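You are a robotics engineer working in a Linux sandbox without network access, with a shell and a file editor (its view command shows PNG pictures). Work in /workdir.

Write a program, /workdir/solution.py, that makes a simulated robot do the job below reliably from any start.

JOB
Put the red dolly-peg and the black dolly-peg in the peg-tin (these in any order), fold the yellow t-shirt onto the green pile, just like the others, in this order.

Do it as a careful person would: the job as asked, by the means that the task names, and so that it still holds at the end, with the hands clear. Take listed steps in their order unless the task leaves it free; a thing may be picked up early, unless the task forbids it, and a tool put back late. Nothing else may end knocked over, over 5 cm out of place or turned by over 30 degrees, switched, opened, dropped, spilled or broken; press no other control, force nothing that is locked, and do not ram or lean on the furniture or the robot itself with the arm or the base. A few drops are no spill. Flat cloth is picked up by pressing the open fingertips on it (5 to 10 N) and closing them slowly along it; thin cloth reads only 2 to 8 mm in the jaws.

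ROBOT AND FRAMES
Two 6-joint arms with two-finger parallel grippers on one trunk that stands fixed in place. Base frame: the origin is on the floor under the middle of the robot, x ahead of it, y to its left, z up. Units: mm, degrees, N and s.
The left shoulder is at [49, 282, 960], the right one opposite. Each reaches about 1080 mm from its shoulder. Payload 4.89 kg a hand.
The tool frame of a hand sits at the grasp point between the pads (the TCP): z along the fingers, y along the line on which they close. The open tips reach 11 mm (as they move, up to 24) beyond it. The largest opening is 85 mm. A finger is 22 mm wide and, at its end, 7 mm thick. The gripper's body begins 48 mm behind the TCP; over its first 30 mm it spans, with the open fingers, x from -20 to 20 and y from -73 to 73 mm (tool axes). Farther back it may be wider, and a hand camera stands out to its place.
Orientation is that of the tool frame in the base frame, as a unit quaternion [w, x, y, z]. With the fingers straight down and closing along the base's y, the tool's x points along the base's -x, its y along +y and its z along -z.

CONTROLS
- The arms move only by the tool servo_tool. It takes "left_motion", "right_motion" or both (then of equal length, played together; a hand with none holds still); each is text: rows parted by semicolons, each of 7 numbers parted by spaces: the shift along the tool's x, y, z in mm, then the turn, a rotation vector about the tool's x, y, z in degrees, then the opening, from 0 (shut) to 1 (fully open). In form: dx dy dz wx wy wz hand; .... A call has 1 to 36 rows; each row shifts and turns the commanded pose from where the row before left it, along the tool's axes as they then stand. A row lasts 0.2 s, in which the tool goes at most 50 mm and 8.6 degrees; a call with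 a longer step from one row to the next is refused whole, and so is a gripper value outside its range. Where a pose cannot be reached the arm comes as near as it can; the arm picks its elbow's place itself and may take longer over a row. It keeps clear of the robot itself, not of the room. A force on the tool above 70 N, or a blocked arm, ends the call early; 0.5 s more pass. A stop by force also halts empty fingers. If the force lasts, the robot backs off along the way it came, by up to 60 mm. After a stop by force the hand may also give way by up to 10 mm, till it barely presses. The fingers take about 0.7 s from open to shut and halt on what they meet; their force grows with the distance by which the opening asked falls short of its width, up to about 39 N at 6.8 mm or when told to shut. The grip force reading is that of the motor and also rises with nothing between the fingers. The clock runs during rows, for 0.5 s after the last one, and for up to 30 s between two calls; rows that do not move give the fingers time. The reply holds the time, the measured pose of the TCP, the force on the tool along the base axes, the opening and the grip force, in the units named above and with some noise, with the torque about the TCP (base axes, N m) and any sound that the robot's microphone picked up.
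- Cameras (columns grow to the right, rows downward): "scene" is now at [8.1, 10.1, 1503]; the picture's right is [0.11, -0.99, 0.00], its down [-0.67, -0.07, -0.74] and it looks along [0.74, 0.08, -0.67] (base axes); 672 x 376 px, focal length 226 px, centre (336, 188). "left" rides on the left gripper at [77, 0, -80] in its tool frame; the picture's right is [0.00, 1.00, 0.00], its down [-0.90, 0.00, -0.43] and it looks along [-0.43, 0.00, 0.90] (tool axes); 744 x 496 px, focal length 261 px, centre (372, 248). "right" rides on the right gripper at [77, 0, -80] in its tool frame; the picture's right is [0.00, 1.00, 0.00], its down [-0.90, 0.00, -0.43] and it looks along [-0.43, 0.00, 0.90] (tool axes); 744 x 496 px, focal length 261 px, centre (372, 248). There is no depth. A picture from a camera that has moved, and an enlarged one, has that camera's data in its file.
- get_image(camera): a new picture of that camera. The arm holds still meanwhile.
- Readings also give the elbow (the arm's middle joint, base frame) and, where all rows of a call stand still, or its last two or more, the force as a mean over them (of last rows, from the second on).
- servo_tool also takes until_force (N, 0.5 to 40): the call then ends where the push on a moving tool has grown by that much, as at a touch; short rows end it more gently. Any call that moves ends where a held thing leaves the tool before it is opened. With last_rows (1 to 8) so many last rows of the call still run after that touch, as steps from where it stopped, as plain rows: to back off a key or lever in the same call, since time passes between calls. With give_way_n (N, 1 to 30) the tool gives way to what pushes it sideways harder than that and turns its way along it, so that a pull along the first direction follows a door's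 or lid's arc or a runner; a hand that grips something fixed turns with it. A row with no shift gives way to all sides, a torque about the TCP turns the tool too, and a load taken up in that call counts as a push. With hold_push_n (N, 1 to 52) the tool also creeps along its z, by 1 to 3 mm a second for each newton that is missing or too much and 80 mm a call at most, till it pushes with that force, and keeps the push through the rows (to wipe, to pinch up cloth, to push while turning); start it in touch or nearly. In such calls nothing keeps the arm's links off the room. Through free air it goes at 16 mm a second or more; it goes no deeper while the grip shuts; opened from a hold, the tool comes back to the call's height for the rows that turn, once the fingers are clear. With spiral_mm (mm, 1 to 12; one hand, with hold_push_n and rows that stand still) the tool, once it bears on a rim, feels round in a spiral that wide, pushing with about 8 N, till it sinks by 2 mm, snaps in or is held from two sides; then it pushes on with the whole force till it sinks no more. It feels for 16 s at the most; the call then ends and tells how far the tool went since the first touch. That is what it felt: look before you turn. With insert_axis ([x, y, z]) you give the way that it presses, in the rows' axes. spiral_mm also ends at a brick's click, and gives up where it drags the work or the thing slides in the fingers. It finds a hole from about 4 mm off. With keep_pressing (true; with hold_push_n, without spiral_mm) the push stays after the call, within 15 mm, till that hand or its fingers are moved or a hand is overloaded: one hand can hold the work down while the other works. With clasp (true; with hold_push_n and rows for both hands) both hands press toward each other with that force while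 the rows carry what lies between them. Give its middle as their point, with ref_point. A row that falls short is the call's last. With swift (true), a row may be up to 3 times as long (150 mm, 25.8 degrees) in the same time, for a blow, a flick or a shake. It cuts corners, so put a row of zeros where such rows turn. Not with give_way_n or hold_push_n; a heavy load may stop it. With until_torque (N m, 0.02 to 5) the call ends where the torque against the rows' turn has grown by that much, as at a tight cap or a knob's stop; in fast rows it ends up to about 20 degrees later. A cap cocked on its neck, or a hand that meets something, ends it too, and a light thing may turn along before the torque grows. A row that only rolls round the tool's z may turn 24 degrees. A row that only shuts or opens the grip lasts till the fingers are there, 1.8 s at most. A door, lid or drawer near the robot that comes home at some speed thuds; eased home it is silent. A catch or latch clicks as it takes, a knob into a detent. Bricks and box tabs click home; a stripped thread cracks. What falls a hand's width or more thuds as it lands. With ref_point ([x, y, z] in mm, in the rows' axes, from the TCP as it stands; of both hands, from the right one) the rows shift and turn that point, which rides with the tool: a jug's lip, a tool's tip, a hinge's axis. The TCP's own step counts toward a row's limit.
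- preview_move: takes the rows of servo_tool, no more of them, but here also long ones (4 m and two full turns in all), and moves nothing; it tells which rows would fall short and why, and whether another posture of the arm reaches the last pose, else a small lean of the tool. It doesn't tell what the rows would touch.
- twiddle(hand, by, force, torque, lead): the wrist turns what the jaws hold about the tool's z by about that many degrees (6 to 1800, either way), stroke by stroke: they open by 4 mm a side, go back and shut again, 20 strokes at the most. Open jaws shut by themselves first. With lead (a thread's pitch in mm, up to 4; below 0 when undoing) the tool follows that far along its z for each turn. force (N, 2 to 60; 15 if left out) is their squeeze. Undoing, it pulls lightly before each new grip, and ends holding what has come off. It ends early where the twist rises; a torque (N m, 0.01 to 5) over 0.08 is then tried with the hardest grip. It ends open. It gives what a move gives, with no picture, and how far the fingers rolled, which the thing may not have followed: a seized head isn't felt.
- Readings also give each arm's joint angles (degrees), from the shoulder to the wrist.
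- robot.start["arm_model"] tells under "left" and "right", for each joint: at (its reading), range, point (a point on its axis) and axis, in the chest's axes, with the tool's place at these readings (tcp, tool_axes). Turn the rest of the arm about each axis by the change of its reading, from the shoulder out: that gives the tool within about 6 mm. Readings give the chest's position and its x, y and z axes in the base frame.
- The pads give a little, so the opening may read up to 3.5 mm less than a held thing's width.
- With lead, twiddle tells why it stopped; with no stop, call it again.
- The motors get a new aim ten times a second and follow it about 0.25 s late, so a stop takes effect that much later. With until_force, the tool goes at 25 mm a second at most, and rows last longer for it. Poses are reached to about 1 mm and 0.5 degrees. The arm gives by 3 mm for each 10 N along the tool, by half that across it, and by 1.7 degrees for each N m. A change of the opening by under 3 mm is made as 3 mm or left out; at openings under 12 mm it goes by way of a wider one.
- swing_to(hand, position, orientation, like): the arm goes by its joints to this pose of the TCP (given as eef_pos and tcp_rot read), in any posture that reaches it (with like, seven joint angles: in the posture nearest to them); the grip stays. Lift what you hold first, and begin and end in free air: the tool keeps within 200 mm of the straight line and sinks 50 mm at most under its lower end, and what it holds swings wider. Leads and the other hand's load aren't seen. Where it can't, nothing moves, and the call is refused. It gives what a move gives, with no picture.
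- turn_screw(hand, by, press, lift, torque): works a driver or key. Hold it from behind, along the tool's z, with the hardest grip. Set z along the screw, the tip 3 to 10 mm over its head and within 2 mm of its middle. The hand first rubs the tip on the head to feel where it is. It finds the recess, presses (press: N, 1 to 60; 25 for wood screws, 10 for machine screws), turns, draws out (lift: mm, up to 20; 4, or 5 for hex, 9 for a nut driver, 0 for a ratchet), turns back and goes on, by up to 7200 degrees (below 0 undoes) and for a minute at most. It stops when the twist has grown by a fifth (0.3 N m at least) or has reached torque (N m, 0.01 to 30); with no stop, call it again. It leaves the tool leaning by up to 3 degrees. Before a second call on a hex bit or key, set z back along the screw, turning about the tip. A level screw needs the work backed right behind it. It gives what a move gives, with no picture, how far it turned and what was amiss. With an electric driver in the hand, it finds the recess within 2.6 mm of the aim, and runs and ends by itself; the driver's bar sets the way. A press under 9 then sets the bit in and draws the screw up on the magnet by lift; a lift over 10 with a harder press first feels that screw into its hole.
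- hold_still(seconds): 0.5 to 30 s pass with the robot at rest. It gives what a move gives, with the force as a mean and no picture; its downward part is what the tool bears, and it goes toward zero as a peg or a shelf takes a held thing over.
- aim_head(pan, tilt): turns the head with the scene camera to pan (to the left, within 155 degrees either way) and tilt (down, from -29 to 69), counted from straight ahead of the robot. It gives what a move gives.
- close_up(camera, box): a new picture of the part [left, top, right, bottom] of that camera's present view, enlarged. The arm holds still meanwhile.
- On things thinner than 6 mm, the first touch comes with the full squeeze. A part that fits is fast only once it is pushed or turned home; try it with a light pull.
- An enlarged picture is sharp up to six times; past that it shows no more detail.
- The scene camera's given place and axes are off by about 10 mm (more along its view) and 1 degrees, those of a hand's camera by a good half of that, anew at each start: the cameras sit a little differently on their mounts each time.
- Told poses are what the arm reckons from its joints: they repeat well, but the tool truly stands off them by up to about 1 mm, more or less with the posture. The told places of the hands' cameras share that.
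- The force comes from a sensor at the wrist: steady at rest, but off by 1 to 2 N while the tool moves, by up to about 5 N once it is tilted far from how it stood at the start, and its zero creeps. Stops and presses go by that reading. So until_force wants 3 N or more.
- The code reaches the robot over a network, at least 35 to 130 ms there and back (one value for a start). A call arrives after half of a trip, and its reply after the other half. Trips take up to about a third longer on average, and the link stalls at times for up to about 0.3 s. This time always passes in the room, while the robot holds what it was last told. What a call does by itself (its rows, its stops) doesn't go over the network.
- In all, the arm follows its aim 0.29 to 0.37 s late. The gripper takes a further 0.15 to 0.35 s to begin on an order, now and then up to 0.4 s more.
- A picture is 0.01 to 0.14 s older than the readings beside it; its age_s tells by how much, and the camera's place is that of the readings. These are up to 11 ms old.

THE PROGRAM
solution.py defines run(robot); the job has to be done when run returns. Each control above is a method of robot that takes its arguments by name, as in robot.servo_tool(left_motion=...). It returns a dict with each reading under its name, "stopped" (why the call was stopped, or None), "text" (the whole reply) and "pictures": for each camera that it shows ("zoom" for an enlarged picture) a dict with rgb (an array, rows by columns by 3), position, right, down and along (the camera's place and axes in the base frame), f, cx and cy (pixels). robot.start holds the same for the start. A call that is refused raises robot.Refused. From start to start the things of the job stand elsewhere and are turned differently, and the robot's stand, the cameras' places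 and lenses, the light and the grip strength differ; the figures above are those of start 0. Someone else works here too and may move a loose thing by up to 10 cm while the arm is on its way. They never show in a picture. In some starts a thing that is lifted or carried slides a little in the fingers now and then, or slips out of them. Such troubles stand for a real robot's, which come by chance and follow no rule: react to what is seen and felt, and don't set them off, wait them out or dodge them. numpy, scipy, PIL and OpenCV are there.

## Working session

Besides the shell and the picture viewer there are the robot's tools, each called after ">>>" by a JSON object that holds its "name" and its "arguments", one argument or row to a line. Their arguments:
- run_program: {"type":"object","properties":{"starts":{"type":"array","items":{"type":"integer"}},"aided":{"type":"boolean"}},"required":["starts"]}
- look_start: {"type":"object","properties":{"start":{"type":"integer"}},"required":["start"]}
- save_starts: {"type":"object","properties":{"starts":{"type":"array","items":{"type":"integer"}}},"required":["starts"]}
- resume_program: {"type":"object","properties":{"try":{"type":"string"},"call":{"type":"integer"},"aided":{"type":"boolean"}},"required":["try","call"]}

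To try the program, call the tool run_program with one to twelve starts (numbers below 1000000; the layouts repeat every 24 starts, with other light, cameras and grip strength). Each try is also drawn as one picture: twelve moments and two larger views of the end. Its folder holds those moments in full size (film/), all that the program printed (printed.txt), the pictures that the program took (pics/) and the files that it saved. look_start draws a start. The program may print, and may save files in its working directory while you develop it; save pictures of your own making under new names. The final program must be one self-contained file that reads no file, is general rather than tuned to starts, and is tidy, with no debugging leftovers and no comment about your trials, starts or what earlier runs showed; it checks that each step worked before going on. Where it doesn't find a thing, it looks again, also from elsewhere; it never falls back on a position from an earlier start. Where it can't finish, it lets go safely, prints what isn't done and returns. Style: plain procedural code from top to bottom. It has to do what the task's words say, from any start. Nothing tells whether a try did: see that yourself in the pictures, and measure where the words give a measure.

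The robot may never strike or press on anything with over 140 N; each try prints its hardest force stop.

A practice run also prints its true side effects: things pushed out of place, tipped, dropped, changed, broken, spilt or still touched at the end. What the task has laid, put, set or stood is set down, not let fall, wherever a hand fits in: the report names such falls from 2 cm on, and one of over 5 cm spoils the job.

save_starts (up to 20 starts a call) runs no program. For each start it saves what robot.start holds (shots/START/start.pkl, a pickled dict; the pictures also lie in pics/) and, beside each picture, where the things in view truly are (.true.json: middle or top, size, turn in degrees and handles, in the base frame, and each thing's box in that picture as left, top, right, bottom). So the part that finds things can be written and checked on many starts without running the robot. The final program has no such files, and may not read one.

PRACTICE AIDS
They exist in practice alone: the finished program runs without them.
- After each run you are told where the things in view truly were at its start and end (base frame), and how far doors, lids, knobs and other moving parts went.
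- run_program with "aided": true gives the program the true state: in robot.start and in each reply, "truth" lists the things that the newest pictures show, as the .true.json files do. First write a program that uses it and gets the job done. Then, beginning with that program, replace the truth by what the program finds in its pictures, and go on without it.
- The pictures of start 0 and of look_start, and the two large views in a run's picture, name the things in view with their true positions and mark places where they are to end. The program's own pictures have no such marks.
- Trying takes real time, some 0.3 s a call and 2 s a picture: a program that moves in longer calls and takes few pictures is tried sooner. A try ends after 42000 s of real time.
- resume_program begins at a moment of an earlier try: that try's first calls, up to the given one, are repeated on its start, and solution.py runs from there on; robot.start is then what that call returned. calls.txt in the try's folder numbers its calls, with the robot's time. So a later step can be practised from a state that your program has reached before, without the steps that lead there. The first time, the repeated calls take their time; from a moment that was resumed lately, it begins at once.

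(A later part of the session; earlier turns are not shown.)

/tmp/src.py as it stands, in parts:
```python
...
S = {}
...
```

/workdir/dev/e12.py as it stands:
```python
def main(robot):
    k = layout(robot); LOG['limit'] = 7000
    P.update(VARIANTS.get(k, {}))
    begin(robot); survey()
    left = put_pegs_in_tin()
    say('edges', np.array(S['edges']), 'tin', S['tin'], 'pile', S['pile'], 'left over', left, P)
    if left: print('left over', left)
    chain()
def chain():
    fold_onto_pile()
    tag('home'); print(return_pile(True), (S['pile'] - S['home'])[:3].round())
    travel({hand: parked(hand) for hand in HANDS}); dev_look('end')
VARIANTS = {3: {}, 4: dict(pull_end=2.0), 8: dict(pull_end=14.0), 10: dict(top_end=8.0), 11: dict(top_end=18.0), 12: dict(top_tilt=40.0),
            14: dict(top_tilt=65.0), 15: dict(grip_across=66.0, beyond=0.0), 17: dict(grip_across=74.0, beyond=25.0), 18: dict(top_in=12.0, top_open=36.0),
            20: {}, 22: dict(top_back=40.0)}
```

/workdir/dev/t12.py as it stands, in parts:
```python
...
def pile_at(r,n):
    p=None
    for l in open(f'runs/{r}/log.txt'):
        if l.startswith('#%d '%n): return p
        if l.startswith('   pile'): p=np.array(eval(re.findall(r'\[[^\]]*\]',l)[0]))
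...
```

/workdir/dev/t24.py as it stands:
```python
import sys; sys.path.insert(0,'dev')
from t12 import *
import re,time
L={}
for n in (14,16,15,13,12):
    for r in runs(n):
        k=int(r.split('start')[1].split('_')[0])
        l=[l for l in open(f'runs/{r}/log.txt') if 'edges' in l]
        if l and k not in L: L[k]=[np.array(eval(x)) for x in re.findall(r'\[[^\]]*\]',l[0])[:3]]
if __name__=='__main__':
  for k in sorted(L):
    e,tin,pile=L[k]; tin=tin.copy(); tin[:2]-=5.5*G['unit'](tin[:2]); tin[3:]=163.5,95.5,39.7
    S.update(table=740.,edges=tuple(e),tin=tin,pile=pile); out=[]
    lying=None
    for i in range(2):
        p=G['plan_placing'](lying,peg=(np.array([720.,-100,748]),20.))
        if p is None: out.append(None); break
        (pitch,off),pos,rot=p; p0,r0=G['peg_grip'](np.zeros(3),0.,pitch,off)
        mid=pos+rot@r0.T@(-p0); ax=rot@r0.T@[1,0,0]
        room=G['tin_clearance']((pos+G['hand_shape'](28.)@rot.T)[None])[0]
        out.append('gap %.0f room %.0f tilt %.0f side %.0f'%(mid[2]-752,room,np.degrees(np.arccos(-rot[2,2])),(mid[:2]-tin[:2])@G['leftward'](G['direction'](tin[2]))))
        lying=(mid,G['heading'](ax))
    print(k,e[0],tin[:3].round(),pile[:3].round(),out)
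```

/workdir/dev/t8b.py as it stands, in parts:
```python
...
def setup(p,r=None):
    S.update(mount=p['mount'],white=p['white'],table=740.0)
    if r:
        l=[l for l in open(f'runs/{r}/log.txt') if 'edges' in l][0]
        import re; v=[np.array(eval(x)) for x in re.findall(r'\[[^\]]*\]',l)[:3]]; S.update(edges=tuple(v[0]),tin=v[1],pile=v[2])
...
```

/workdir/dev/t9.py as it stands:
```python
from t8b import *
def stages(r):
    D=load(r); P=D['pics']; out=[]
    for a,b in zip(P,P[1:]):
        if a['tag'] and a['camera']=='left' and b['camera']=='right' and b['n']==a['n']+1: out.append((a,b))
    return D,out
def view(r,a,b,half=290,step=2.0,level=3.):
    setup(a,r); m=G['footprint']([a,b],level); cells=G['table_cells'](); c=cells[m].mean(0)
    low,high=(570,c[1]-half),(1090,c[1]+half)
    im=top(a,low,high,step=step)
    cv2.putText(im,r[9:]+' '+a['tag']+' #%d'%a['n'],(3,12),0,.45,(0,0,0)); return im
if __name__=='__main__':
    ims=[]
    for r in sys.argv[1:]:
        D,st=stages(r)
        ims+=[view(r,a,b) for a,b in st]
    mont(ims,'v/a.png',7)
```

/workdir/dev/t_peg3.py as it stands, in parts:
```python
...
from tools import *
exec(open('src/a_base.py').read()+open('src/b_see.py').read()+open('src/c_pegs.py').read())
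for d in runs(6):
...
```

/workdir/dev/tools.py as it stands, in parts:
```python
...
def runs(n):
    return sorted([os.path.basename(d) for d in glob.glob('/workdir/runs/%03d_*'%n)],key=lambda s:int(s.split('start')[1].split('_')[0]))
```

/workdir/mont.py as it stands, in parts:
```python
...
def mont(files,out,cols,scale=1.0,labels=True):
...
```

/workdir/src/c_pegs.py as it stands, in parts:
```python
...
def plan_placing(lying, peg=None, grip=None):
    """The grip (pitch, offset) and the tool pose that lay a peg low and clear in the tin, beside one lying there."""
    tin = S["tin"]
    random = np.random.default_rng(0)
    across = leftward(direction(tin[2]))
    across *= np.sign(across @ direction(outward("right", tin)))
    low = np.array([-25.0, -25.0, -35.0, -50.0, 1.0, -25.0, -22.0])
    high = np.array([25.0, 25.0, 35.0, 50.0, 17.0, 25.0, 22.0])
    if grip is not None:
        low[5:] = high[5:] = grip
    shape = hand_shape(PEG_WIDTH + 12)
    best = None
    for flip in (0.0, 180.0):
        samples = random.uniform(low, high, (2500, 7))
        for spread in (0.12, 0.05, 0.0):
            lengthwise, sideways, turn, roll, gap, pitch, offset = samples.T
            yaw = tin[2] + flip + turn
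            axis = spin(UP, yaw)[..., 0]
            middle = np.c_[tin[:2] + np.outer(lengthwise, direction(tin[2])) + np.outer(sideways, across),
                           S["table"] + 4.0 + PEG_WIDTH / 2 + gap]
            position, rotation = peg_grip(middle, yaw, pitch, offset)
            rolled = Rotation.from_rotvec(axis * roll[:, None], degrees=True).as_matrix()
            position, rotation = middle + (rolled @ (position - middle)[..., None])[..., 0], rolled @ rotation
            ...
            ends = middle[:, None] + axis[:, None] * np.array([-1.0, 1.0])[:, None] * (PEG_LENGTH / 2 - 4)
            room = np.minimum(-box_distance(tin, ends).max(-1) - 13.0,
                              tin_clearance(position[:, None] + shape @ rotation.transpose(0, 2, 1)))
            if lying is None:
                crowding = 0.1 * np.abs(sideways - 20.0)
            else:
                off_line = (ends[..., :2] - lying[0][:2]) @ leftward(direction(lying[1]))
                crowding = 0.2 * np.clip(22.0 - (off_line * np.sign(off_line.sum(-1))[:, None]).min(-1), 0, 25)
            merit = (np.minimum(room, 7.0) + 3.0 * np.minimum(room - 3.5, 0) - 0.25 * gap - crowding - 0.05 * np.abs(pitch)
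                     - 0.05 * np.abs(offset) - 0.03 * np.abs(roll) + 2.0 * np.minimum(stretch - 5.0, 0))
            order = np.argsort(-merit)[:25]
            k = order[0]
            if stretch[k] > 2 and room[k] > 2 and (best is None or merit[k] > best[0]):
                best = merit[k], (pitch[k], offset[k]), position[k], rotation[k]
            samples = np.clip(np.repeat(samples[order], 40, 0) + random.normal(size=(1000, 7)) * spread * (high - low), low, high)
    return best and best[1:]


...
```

```bash
cd /workdir && python3 - <<'E'
s=open('src/c_pegs.py').read()
s=s.replace("high = np.array([25.0, 25.0, 35.0, 50.0, 17.0, 25.0, 22.0])","high = np.array([25.0, 25.0, 35.0, 50.0, 32.0, 25.0, 22.0])")
old=s[s.index("            merit = ("):s.index("            order = np.argsort(-merit)")]
new='''            merit = (np.minimum(room, 7.0) + 3.0 * np.minimum(room - 3.5, 0) + 2.0 * np.minimum(stretch - 5.0, 0) - crowding
                     - 0.25 * gap - 0.6 * np.maximum(gap - 15.0, 0) - 0.05 * (np.abs(pitch) + np.abs(offset)) - 0.03 * np.abs(roll))
'''
s=s.replace(old,new)
s=s.replace("samples = random.uniform(low, high, (2500, 7))\n        for spread in (0.12, 0.05, 0.0):","samples = random.uniform(low, high, (2500, 7))\n        for spread in (0.12, 0.06, 0.03, 0.0):")
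open('src/c_pegs.py','w').write(s)
E
time python3 dev/t24.py; sed 's/tin\[:2\]-=5.5/tin[:2]-=-5/' dev/t24.py > /tmp/t.py; python3 /tmp/t.py | grep "^1 \|^12 \|^22\|^23\|^20"
```

```text
0 588.0 [1047. -340.  267.] [ 756. -357.  -12.] ['gap 9 room 7 tilt 21 side 13', 'gap 10 room 7 tilt 18 side -1']
1 590.0 [1103. -369.  265.] [ 778. -456.   14.] ['gap 19 room 7 tilt 33 side 3', 'gap 18 room 5 tilt 33 side 2']
2 590.0 [1078. -332.  258.] [ 790. -300.    3.] ['gap 11 room 8 tilt 28 side 8', 'gap 14 room 7 tilt 29 side -4']
3 590.0 [1074. -289.   90.] [ 769. -292.   -5.] ['gap 15 room 7 tilt 28 side -8', 'gap 16 room 7 tilt 27 side 1']
4 590.0 [1009. -269.  -89.] [ 787. -328.   -1.] ['gap 1 room 8 tilt 20 side 7', 'gap 1 room 7 tilt 19 side -4']
5 590.0 [1090. -481.  251.] [ 838. -489.   16.] ['gap 15 room 7 tilt 28 side 1', 'gap 14 room 4 tilt 27 side -4']
6 588.0 [1082. -403.  -58.] [ 792. -424.  -26.] ['gap 8 room 9 tilt 25 side 2', 'gap 14 room 7 tilt 27 side 0']
7 590.0 [1076. -347.  -83.] [ 836. -324.  -12.] ['gap 15 room 8 tilt 26 side 5', 'gap 17 room 7 tilt 26 side -3']
8 590.0 [1019. -360.   61.] [ 767. -415.    2.] ['gap 1 room 7 tilt 18 side -12', 'gap 2 room 8 tilt 18 side 11']
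9 590.0 [1061. -562.  -75.] [ 821. -710.  -12.] ['gap 8 room 8 tilt 25 side 6', 'gap 7 room 7 tilt 27 side -1']
10 590.0 [1075. -367.   59.] [ 779. -359.  -32.] ['gap 3 room 7 tilt 25 side -9', 'gap 11 room 7 tilt 25 side 4']
11 590.0 [1027. -442.   56.] [ 752. -393.    1.] ['gap 1 room 7 tilt 22 side -11', 'gap 3 room 8 tilt 19 side 6']
12 590.0 [1107. -353.  -68.] [ 815. -400.   16.] ['gap 19 room 7 tilt 34 side 3', 'gap 17 room 4 tilt 32 side 10']
13 590.0 [1035. -512.   52.] [ 775. -525.   19.] ['gap 2 room 7 tilt 22 side -14', 'gap 3 room 7 tilt 22 side 5']
14 638.0 [1070. -336.   61.] [ 800. -375.    8.] ['gap 4 room 8 tilt 22 side -4', 'gap 7 room 7 tilt 24 side 1']
15 590.0 [1038. -271.  269.] [ 777. -415.  -18.] ['gap 6 room 7 tilt 22 side 16', 'gap 12 room 7 tilt 20 side -6']
16 590.0 [1043. -223.  -71.] [ 784. -290.   20.] ['gap 11 room 7 tilt 25 side 16', 'gap 15 room 7 tilt 21 side -1']
17 590.0 [1087. -438.   55.] [ 786. -440.  -12.] ['gap 7 room 7 tilt 29 side -13', 'gap 12 room 8 tilt 27 side 3']
18 590.0 [1066. -347.  -73.] [ 752. -506.    1.] ['gap 8 room 7 tilt 27 side 4', 'gap 10 room 7 tilt 26 side 7']
19 590.0 [1029. -147.  -74.] [ 750. -193.    8.] ['gap 15 room 7 tilt 26 side 16', 'gap 13 room 7 tilt 22 side -0']
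20 590.0 [1069. -256.  269.] [ 839. -180.  -19.] ['gap 13 room 7 tilt 28 side 5', 'gap 12 room 6 tilt 27 side 6']
22 638.0 [1071. -194.  267.] [ 852. -239.   -8.] ['gap 15 room 6 tilt 28 side 2', 'gap 17 room 6 tilt 30 side -0']
23 590.0 [1067. -192.  -56.] [ 771. -225.   25.] ['gap 14 room 7 tilt 29 side 5', 'gap 10 room 6 tilt 27 side 10']
1 590.0 [1113. -372.  265.] [ 778. -456.   14.] ['gap 20 room 5 tilt 34 side 2', 'gap 24 room 6 tilt 37 side -3']
12 590.0 [1117. -356.  -68.] [ 815. -400.   16.] ['gap 22 room 6 tilt 35 side 2', 'gap 22 room 6 tilt 34 side 1']
20 590.0 [1079. -259.  269.] [ 839. -180.  -19.] ['gap 13 room 7 tilt 29 side 2', 'gap 18 room 8 tilt 31 side -0']
22 638.0 [1082. -196.  267.] [ 852. -239.   -8.] ['gap 15 room 5 tilt 32 side 2', 'gap 17 room 6 tilt 32 side 7']
23 590.0 [1078. -194.  -56.] [ 771. -225.   25.] ['gap 16 room 7 tilt 29 side 11', 'gap 18 room 7 tilt 31 side 3']
real	0m11.893s
user	0m11.649s
sys	0m0.430s
```

```bash
cd /workdir && cat > dev/t25.py <<'E'
from t24 import *
G['say']=lambda *a:0
for k in sorted(L):
    e,tin,pile=L[k]; tin=tin.copy(); tin[:2]-=5.5*G['unit'](tin[:2]); tin[3:]=163.5,95.5,39.7
    pile=pile.copy(); y=max(-435.,e[1]+135)
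    if pile[1]>y+35: pile[:2]=min(pile[0],e[0]+190),y
    S.update(table=740.,edges=tuple(e),tin=tin,pile=pile); out=[]
    if tin[1]<-300 and e[0]<600 and k>1: continue
    y0=G['work_middle']()
    for dy in (-15,0,20,45):
        jobs=[G['fold_job'](np.array([e[0]+385,y0+dy+s*73.]),np.array([e[0]-13,y0+dy+s*73.]),22.*s,55.) for s in (-1,1)]
        c,p=G['plan_jobs'](*jobs); out.append((round(y0+dy),round(c) if p else None, p and [round(np.degrees(np.arccos(-r['rotation'][2,2]))) for r in p.values()],p and [round(r['yaw']) for r in p.values()]))
    print(k,e[0],tin[:3].round(),out)
E
time python3 dev/t25.py
```

```text
0 588.0 [1047. -340.  267.] [(-15, 243, [20, 25], [63, -68]), (0, 240, [20, 20], [63, -63]), (20, 240, [25, 20], [68, -68]), (45, 243, [25, 15], [63, -58])]
1 590.0 [1103. -369.  265.] [(-15, 243, [20, 25], [63, -68]), (0, 246, [25, 20], [68, -58]), (20, 243, [25, 20], [68, -63]), (45, 243, [25, 15], [63, -58])]
3 590.0 [1074. -289.   90.] [(-15, 243, [20, 25], [63, -68]), (0, 246, [25, 20], [68, -58]), (20, 243, [25, 20], [68, -63]), (45, 243, [25, 15], [63, -58])]
4 590.0 [1009. -269.  -89.] [(-15, 243, [20, 25], [63, -68]), (0, 246, [25, 20], [68, -58]), (20, 243, [25, 20], [68, -63]), (45, 243, [25, 15], [63, -58])]
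14 638.0 [1070. -336.   61.] [(-15, 287, [30, 35], [48, -53]), (0, 285, [35, 35], [58, -58]), (20, 285, [35, 30], [53, -53]), (45, 287, [35, 35], [48, -63])]
15 590.0 [1038. -271.  269.] [(-15, 243, [20, 25], [63, -68]), (0, 246, [25, 20], [68, -58]), (20, 243, [25, 20], [68, -63]), (45, 243, [25, 15], [63, -58])]
16 590.0 [1043. -223.  -71.] [(-15, 243, [20, 25], [63, -68]), (0, 246, [25, 20], [68, -58]), (20, 243, [25, 20], [68, -63]), (45, 243, [25, 15], [63, -58])]
19 590.0 [1029. -147.  -74.] [(30, 299, [30, 20], [153, -68]), (45, 248, [20, 15], [43, -58]), (65, 244, [30, 15], [68, -63]), (90, 246, [35, 15], [68, -68])]
20 590.0 [1069. -256.  269.] [(-15, 243, [20, 25], [63, -68]), (0, 246, [25, 20], [68, -58]), (20, 243, [25, 20], [68, -63]), (45, 243, [25, 15], [63, -58])]
22 638.0 [1071. -194.  267.] [(-15, None, None, None), (0, 292, [30, 35], [33, -58]), (20, 290, [30, 30], [33, -53]), (45, 287, [35, 35], [48, -63])]
23 590.0 [1067. -192.  -56.] [(-15, 243, [20, 25], [63, -68]), (0, 246, [25, 20], [68, -58]), (20, 243, [25, 20], [68, -63]), (45, 243, [25, 15], [63, -58])]
real	0m6.324s
user	0m6.486s
sys	0m0.039s
```

```bash
cd /workdir && cat > dev/t26.py <<'E'
from t12 import *
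ims=[]
for r in runs(int(sys.argv[1])):
    D,st=stages(r); s=[s for s in st if s[0]['tag']=='pull']
    if not s: continue
    a,b=s[0]; setup(a,r); l=[l for l in open(f'runs/{r}/log.txt') if l.startswith('   top')][0]
    sp=[np.array(eval(x)) for x in re.findall(r'\(\[([^\]]*)\]',l)]; c=np.mean(sp,0); low,high=c-(90,110),c+(50,110)
    im=top(b,low,high,z=745.,step=.48,truth=False)
    for q in sp: cv2.circle(im,tuple(((high-q)[::-1]/.48).astype(int).tolist()),4,(0,0,255),-1)
    cv2.putText(im,r[9:],(3,14),0,.55,(0,0,0)); ims.append(im)
mont(ims,'v/a.png',4)
E
python3 dev/t26.py 16
```

```text
(no output)
```

View /workdir/v/a.png

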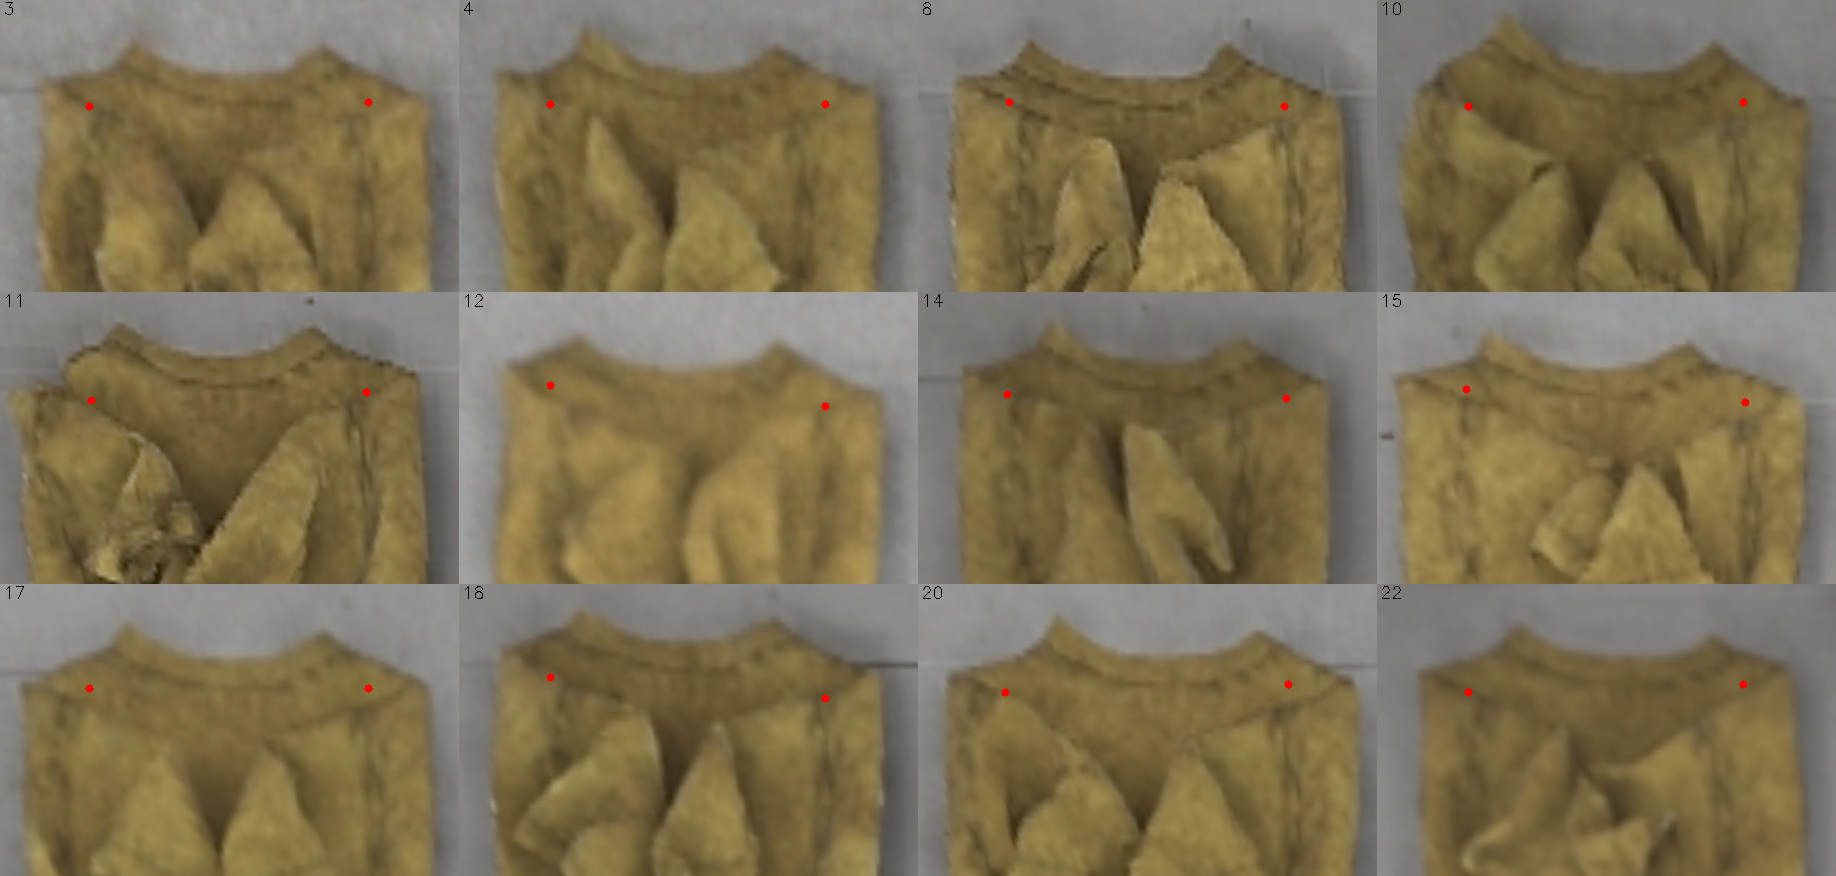

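```bash
cd /workdir; wc -l src/*.py dev/dbg.py dev/e12.py; cat build.sh; cat src/a_base.py
```

```text
  267 src/a_base.py
  172 src/b_see.py
  380 src/c_pegs.py
  218 src/d_shirt.py
  348 src/e_cloth.py
  134 src/f_pile.py
  201 src/g_fold.py
   53 dev/dbg.py
   15 dev/e12.py
 1788 total
#!/bin/sh
cd /workdir; cat src/*.py dev/dbg.py dev/$1.py > solution.py; python3 -c "import ast;ast.parse(open('solution.py').read())"; python3 -m pyflakes solution.py 2>/dev/null; wc -l solution.py
import itertools

import cv2
import numpy as np
from scipy import ndimage
from scipy.optimize import least_squares
from scipy.spatial.transform import Rotation

HANDS = ("left", "right")
SIDE = {"left": 1.0, "right": -1.0}
OTHER = {"left": "right", "right": "left"}
UP = np.array([0.0, 0.0, 1.0])
FULL_OPENING = 85.0

S = {}


class GiveUp(Exception):
    """A step cannot be finished."""


# ---------------------------------------------------------------- geometry

def unit(v):
    v = np.asarray(v, float)
    return v / max(np.linalg.norm(v), 1e-9)


def heading(v):
    return float(np.degrees(np.arctan2(v[1], v[0])))


def direction(degrees):
    return np.array([np.cos(np.radians(degrees)), np.sin(np.radians(degrees))])


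def leftward(v):
    return np.array([-v[1], v[0]])


def wrap(degrees, period=360.0):
    return (degrees + period / 2) % period - period / 2


def spin(axis, degrees):
    return Rotation.from_rotvec(np.multiply.outer(np.radians(degrees), unit(axis))).as_matrix()


def above(xy, height):
    """The point at that height over the table."""
    return np.array([xy[0], xy[1], S["table"] + height])


# ---------------------------------------------------------------- arms

def arm_base(hand):
    return np.array([60.0, 420.0 * SIDE[hand], 960.0])


def outward(hand, point):
    """The heading from an arm's base to a point."""
    return heading(np.asarray(point)[:2] - arm_base(hand)[:2])


def tool(yaw, pitch=0.0, lean=0.0, toward=0.0):
    """Fingers down, closing across the heading yaw, their tips pitched along it and then leant toward a heading."""
    turned = spin(UP, yaw) @ spin([0, 1, 0], -pitch) @ np.diag([-1.0, 1.0, -1.0])
    return spin([*leftward(direction(toward)), 0], -lean) @ turned


def posture(hand, position, rotation):
    """The stretch in mm that the arm has left at tool poses, the roll of its wrist and how far it is from locking."""
    along, across = rotation[..., 2], rotation[..., 0]
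    wrist = position - 242.0 * along - arm_base(hand)
    flat = np.maximum(np.hypot(wrist[..., 0], wrist[..., 1]), 135.0)
    angle = np.arctan2(wrist[..., 1], wrist[..., 0]) + SIDE[hand] * np.arcsin(134.0 / flat)
    link = np.cross(along, np.stack([-np.sin(angle), np.cos(angle), 0 * angle], -1))
    freedom = np.linalg.norm(link, axis=-1)
    link = link / np.maximum(freedom, 1e-6)[..., None]
    roll = np.degrees(np.arctan2((across * np.cross(along, link)).sum(-1), -(across * link).sum(-1)))
    end = wrist - 100.0 * link
    return 817.0 - np.hypot(end[..., 0] * np.cos(angle) + end[..., 1] * np.sin(angle), end[..., 2]), roll, freedom


def reach_left(hand, position, rotation):
    """The stretch that the arm has left at tool poses; below zero where it cannot take them."""
    stretch, roll, freedom = posture(hand, position, rotation)
    return np.where((np.abs(roll) < 165) & (freedom > 0.35), stretch, -100.0)


def leant_tool(hand, position, yaw, spare=12.0):
    """The most upright tool rotation with that yaw in which the arm reaches a point."""
    for lean in np.arange(0.0, 90.0, 2.0):
        rotation = tool(yaw, 0.0, lean, outward(hand, position))
        if reach_left(hand, position, rotation) >= spare:
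            return rotation
    return tool(yaw, 0.0, 60.0, outward(hand, position))


def arm_balls(hand, position, rotation):
    """Middles and radii of balls that fill an arm and its gripper."""
    base, along = arm_base(hand), rotation[:, 2]
    wrist = position - 242.0 * along
    angle = heading(wrist - base) + SIDE[hand] * np.degrees(np.arcsin(134.0 / max(np.hypot(*(wrist - base)[:2]), 135.0)))
    ahead, aside = spin(UP, angle).T[:2]
    end = wrist - 100.0 * unit(np.cross(along, aside))
    far, high = (end - base) @ ahead, (end - base)[2]
    span = min(np.hypot(far, high), 816.0)
    rise = np.arctan2(high, far) + np.arccos(min((425.0 ** 2 + span ** 2 - 392.0 ** 2) / (850.0 * span), 1.0))
    elbow, inward = base + 425.0 * (np.cos(rise) * ahead + np.sin(rise) * UP), -138.0 * SIDE[hand] * aside
    chain = [position - 90.0 * along, wrist, end, base + far * ahead + high * UP, elbow, elbow + inward, base + inward]
    links = np.concatenate([np.linspace(a, b, count) for a, b, count in zip(chain, chain[1:], (5, 3, 4, 9, 3, 7))])
    gripper = np.array([(0, 0, 10, 26), (0, -25, -28, 22), (0, 25, -28, 22), (0, -48, -70, 25), (0, 48, -70, 25),
                        (77, 0, -85, 24), (-52, 0, -112, 26)], float)
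    return np.vstack([links, position + gripper[:, :3] @ rotation.T]), np.r_[np.repeat((46.0, 62.0), (21, 10)), gripper[:, 3]]


def arms_gap(these, those):
    """The least room between the balls of the two arms, over pairs of their poses."""
    return min((np.linalg.norm(a[:, None] - b, axis=2) - radii[:, None] - others).min()
               for (a, radii), (b, others) in zip(these, those))


def note(reply):
    S["reply"] = reply
    return reply


def measured(hand):
    w, x, y, z = S["reply"][hand + "_tcp_rot"]
    return np.array(S["reply"][hand + "_eef_pos"], float), Rotation.from_quat([x, y, z, w]).as_matrix()


def grip_width(hand):
    return S["reply"][hand + "_grip_width"]


def place(hand):
    return S["aim"][hand][0].copy()


def row_steps(pose, rows):
    position, rotation = pose[:2]
    steps = []
    for next_position, next_rotation, opening in rows:
        turn = Rotation.from_matrix(rotation.T @ next_rotation).as_rotvec(degrees=True)
        steps.append([*rotation.T @ (next_position - position), *turn, np.clip(opening / FULL_OPENING, 0, 1)])
        position, rotation = next_position, next_rotation
    return np.array(steps)


def play(rows, **options):
    """Play rows of (position, rotation, opening in mm) for one or both hands; return why it stopped, if it did."""
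    count = len(next(iter(rows.values())))
    for first in range(0, count, 36):
        part = {hand: rows[hand][first:first + 36] for hand in rows}
        steps = {hand: row_steps(S["aim"][hand], part[hand]) for hand in part}
        texts = {hand + "_motion": "; ".join(" ".join("%.3f" % v for v in step) for step in steps[hand]) for hand in part}
        sizes = np.linalg.norm(np.vstack(list(steps.values()))[:, :6].reshape(-1, 2, 3), axis=2)
        swift = {"swift": True} if (sizes > (49.9, 8.58)).any() else {}
        reply = note(S["robot"].servo_tool(**texts, **swift, **options))
        misses = {hand: np.linalg.norm(measured(hand)[0] - part[hand][-1][0]) for hand in part}
        stopped = reply["stopped"] or ("fell short" if max(misses.values()) > 22.0 else None)
        for hand in part:
            opening = part[hand][0 if stopped and abs(grip_width(hand) - part[hand][-1][2]) > 10 else -1][2]
            S["aim"][hand] = (*measured(hand), opening) if stopped or misses[hand] > 9.0 else part[hand][-1]
        if stopped:
            return stopped
    return None


def blend(hand, a, b, share):
    """A pose between two others, with the wrist rolled the way round that its joint allows."""
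    position = a[0] + share * (b[0] - a[0])
    swing = Rotation.align_vectors([b[1][:, 2]], [a[1][:, 2]])[0].as_rotvec()
    twist = heading(a[1].T @ Rotation.from_rotvec(-swing).as_matrix() @ b[1][:, 0])
    rolled = posture(hand, *a[:2])[1] - posture(hand, *b[:2])[1]
    twist = rolled + wrap(twist - rolled)
    rotation = Rotation.from_rotvec(share * swing).as_matrix() @ a[1] @ spin(UP, share * twist)
    return position, rotation, a[2] + share * (b[2] - a[2])


def path(ways, speed, before=None):
    """Rows that take hands in step through waypoints (position, rotation, opening); None keeps what is there."""
    rows = {hand: list(before[hand]) if before else [] for hand in ways}
    stations = {}
    for hand, way in ways.items():
        stations[hand] = [rows[hand][-1] if before else S["aim"][hand]]
        for point in way if isinstance(way, list) else [way]:
            last = stations[hand][-1]
            stations[hand].append(tuple(old if new is None else np.asarray(new, float) for old, new in zip(last, point)))
    legs = max(len(way) for way in stations.values()) - 1
    lengths = np.full(legs, 0.05)
    for hand, way in stations.items():
        way += [way[-1]] * (legs + 1 - len(way))
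        for k in range(legs):
            turn = 4 * Rotation.from_matrix(way[k][1].T @ blend(hand, way[k], way[k + 1], 0.25)[1]).magnitude()
            lengths[k] = max(lengths[k], np.linalg.norm(way[k + 1][0] - way[k][0]) / (0.2 * speed),
                             np.degrees(turn) / (16.0 if speed > 240 else 8.2))
    marks = np.concatenate([[0.0], np.cumsum(lengths)])
    paces = np.ones(int(np.ceil(marks[-1])) + (marks[-1] > 2))
    if len(paces) > 2:
        paces[[0, -1]] = 0.5
    for mark in np.cumsum(paces) / paces.sum() * marks[-1]:
        k = min(np.searchsorted(marks, mark) - 1, legs - 1)
        for hand, way in stations.items():
            rows[hand].append(blend(hand, way[k], way[k + 1], (mark - marks[k]) / lengths[k]))
    return rows


def move(ways, speed=220.0, **options):
    return play(path(ways, speed), **options)


def set_opening(openings):
    """Open or shut fingers where the hands stand."""
    return play({hand: [(*S["aim"][hand][:2], opening)] for hand, opening in openings.items()})


def parked(hand):
    """A waypoint beside the robot, out of the scene camera's view of the table."""
    return np.array([540.0, 610.0 * SIDE[hand], 1130.0]), tool(0.0), None


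def withdraw(hands, height=150.0):
    """Raise hands straight up and park them."""
    ways = {}
    for hand in hands:
        lifted = place(hand)
        lifted[2] = max(lifted[2], S["table"] + height)
        ways[hand] = [(lifted, None, None), parked(hand)]
    move(ways, speed=450.0)


def travel(goals):
    """Bring the hands through free air to a waypoint each, one after the other where the arms would meet."""
    stay = dict.fromkeys(HANDS, (None, None, None))
    for attempt in range(3):
        lifted = {}
        for hand in HANDS:
            rise = max(S["table"] + 170.0 - place(hand)[2], 0.0)
            lifted[hand] = (place(hand) + [*-0.3 * rise * direction(outward(hand, place(hand))), rise], None, None)
        orders = [[goals]] + [[{hand: goals[hand]}, goals] for hand in HANDS]
        orders += [[{hand: parked(hand)}, {hand: parked(hand), OTHER[hand]: goals[OTHER[hand]]}, goals] for hand in HANDS]
        best = -np.inf, None
        for order in orders[3 * (attempt > 0):]:
            rows = path({hand: [lifted[hand]] + [{**stay, **step}[hand] for step in order] for hand in HANDS}, 400.0)
            gap = arms_gap(*([arm_balls(hand, *row[:2]) for row in rows[hand][min(2, len(rows[hand]) - 1):]] for hand in HANDS))
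            best = max(best, (gap, rows), key=lambda pair: pair[0])
            if gap > 16:
                break
        if not play(best[1]):
            return
    raise GiveUp("an arm is held up")


def tip_reach(opening):
    """How far the fingertips stand out beyond the TCP at an opening."""
    return np.sqrt(57.0 ** 2 - (opening / 2 - 5.5) ** 2) - 32.8


def begin(robot):
    S.clear()
    S.update(robot=robot, table=740.0, white={}, whole={}, mount={camera: np.zeros(6) for camera in (*HANDS, "scene")})
    note(robot.start)
    S["aim"] = {hand: (*measured(hand), min(grip_width(hand), FULL_OPENING)) for hand in HANDS}
```

```bash
cd /workdir; cat src/b_see.py
```

```text
# ---------------------------------------------------------------- pictures

def take(camera, around=None):
    """A picture of a camera, enlarged to hold the given points if there are any."""
    robot = S["robot"]
    if around is None:
        picture = dict(robot.get_image(camera=camera)["pictures"][camera], camera=camera)
        S["whole"][camera] = picture
        return picture
    whole = S["whole"][camera] if camera == "scene" else take(camera)
    pixels = project(whole, around)
    size = whole["rgb"].shape[1::-1]
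    low = np.clip(pixels.min(0), 0, np.subtract(size, 40))
    high = np.clip(pixels.max(0), low + 40, size)
    reply = robot.close_up(camera=camera, box=[int(v) for v in (*low, *high)])
    return dict(reply["pictures"]["zoom"], camera=camera)


def camera_pose(picture, mounts=None):
    error = (mounts or S["mount"])[picture["camera"]]
    axes = np.stack([picture["right"], picture["down"], picture["along"]], 1)
    return picture["position"] + axes @ error[:3], axes @ Rotation.from_rotvec(error[3:], degrees=True).as_matrix()


def project(picture, points):
    origin, axes = camera_pose(picture)
    local = (np.asarray(points, float) - origin) @ axes
    depth = np.maximum(local[..., 2:], 1.0)
    return picture["f"] * local[..., :2] / depth + (picture["cx"] - 0.5, picture["cy"] - 0.5)


def rays(picture, pixels, mounts=None):
    origin, axes = camera_pose(picture, mounts)
    flat = (np.asarray(pixels, float) - (picture["cx"] - 0.5, picture["cy"] - 0.5)) / picture["f"]
    return origin, np.concatenate([flat, np.ones_like(flat[..., :1])], -1) @ axes.T


def on_level(picture, pixels, z, mounts=None):
    origin, ways = rays(picture, pixels, mounts)
    return origin[:2] + ways[..., :2] * (z - origin[2]) / ways[..., 2:]


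def grid(low, high, step):
    return np.stack(np.meshgrid(np.arange(low[0], high[0], step), np.arange(low[1], high[1], step), indexing="ij"), -1)


def resample(picture, image, points):
    pixels = project(picture, points).astype(np.float32)
    return cv2.remap(image.astype(np.float32), pixels[..., 0], pixels[..., 1], cv2.INTER_LINEAR)


def from_above(picture, image, cells, z):
    return resample(picture, image, np.concatenate([cells, np.full_like(cells[..., :1], z)], -1))


def table_colour(picture):
    """The colour of the bare table in a picture, which serves as its white."""
    seen = from_above(picture, picture["rgb"], grid((620, -500), (1100, 600), 4.0), S["table"]).reshape(-1, 3)
    seen = seen[seen.min(1) > 60]
    tint = -np.diff(np.log(seen), axis=1)
    seen = seen[(np.abs(tint - (0.05, 0.09)) < 0.2).all(1)]
    return np.median(seen, 0) if len(seen) > 200 else np.array([165.0, 155.0, 140.0])


def colours(picture):
    """Masks of the colours that the job's things have."""
    if "masks" not in picture:
        if picture["camera"] not in S["white"]:
            S["white"][picture["camera"]] = table_colour(picture)
        rgb = cv2.GaussianBlur(picture["rgb"].astype(np.float32), (0, 0), 0.9) / S["white"][picture["camera"]]
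        logs = np.log(rgb + 0.025)
        rg, gb, light = logs[..., 0] - logs[..., 1], logs[..., 1] - logs[..., 2], rgb.max(2)
        neutral = np.hypot(rg, gb) < 0.16
        picture["masks"] = dict(
            yellow=(gb > 0.24) & (gb - 1.5 * rg > 0.13) & (rg > -0.02),
            green=(rg < -0.11) & (gb > 0.08),
            purple=(rg > 0.04) & (gb < -0.14) & (rg > -0.3 * gb) & (light > 0.2),
            blue=(rg + gb < -0.38) & (gb < 0.72 * rg) & (rg < -0.1),
            red=(rg > 0.33) & (gb < 0.4 * rg),
            black=np.hypot(rg, gb) < 0.25,
            soot=(np.abs(rg) < 0.16) & (gb > -0.17) & (gb < 0.12) & (rg + gb > -0.23) & (light < 0.5),
            bare=neutral & (light > 0.55),
            grey=neutral & (light > 0.38),
            light=light)
    return picture["masks"]


def blobs(mask, least=1):
    """The connected parts of a mask, the largest first."""
    labels, count = ndimage.label(mask)
    sizes = np.bincount(labels.ravel(), minlength=count + 1)
    return [labels == k for k in np.argsort(-sizes) if k and sizes[k] >= least]


def disc(radius):
    size = 2 * int(round(radius)) + 1
    return cv2.getStructuringElement(cv2.MORPH_ELLIPSE, (size, size))


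def morph(mask, operation, radius):
    return cv2.morphologyEx(mask.astype(np.uint8), operation, disc(radius)) > 0


def rectangle(points):
    """Middle, long and short size and the heading of the long side of the least rectangle round points."""
    middle, sizes, angle = cv2.minAreaRect(np.asarray(points, np.float32))
    return np.array(middle), max(sizes), min(sizes), wrap(angle + (0 if sizes[0] >= sizes[1] else 90), 180)


# ---------------------------------------------------------------- camera calibration

def texture(picture, cells, z, colour):
    """The fine pattern of a level surface seen from above, and where it is seen."""
    masks = colours(picture)
    seen = morph(from_above(picture, masks[colour], cells, z) > 0.5, cv2.MORPH_CLOSE, 2)
    seen = morph(seen, cv2.MORPH_ERODE, 5).astype(np.float32)
    shade = from_above(picture, np.log(picture["rgb"].mean(2) + 4.0), cells, z) * seen
    fine, coarse = (cv2.GaussianBlur(shade, (0, 0), s) / (cv2.GaussianBlur(seen, (0, 0), s) + 1e-4) for s in (1.3, 5))
    return np.clip(fine - coarse, -0.06, 0.06) * seen, seen


def texture_pairs(first, second, search, half=18):
    """Cell indices at which two patterns show the same spot."""
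    pairs = []
    edge = half + search
    for i in range(edge, first[0].shape[0] - edge, half):
        for j in range(edge, first[0].shape[1] - edge, half + 6):
            patch = np.s_[i - half:i + half + 1, j - half:j + half + 1]
            if min(first[1][patch].mean(), second[1][patch].mean()) < 0.8:
                continue
            score = cv2.matchTemplate(second[0][i - edge:i + edge + 1, j - edge:j + edge + 1], first[0][patch],
                                      cv2.TM_CCOEFF_NORMED)
            a, b = np.unravel_index(score.argmax(), score.shape)
            if score[a, b] < 0.5 or not (0 < a < 2 * search and 0 < b < 2 * search):
                continue
            fine = [(low - high) / (2 * (low + high - 2 * score[a, b]) - 1e-9)
                    for low, high in (score[[a - 1, a + 1], b], score[a, [b - 1, b + 1]])]
            pairs.append((i, j, i + a - search + fine[0], j + b - search + fine[1]))
    return np.array(pairs).reshape(-1, 4)


def calibrate(pictures):
    """Find how the cameras sit on their mounts, from table and floor patterns that several pictures share."""
    cameras = list(S["mount"])
    spread = np.array([[10, 10, 15, 1, 1, 1] if camera == "scene" else [6, 6, 6, 0.6, 0.6, 0.6] for camera in cameras])
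    surfaces = ((S["table"], (560, -800), (1200, 900), 2.0, "bare"), (0.0, (100, -1000), (700, 1000), 5.0, "grey"))
    for search in (16, 6):
        links = []
        for z, low, high, step, colour in surfaces:
            cells = grid(low, high, step)
            used = [p for p in pictures if z > 0 or p["camera"] != "scene"]
            patterns = [texture(picture, cells, z, colour) for picture in used]
            for a in range(len(used)):
                for b in range(a):
                    pairs = texture_pairs(patterns[a], patterns[b], search if z > 0 else search // 2 + 1)
                    if len(pairs):
                        spots = [np.c_[low + step * part, np.full(len(part), z)] for part in (pairs[:, :2], pairs[:, 2:])]
                        links.append((used[a], project(used[a], spots[0]), used[b], project(used[b], spots[1]), z, step))

        def misfit(errors):
            mounts = dict(zip(cameras, errors.reshape(-1, 6) * spread))
            gaps = [(on_level(a, in_a, z, mounts) - on_level(b, in_b, z, mounts)).ravel() / step
                    for a, in_a, b, in_b, z, step in links]
            return np.concatenate(gaps + [0.5 * errors])

        errors = (np.array([S["mount"][camera] for camera in cameras]) / spread).ravel()
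        for scale in (3.0, 0.7):
            errors = least_squares(misfit, errors, loss="cauchy", f_scale=scale, max_nfev=15).x
        S["mount"] = dict(zip(cameras, errors.reshape(-1, 6) * spread))
    return np.mean(np.abs(misfit(errors)) < 1.0)
```

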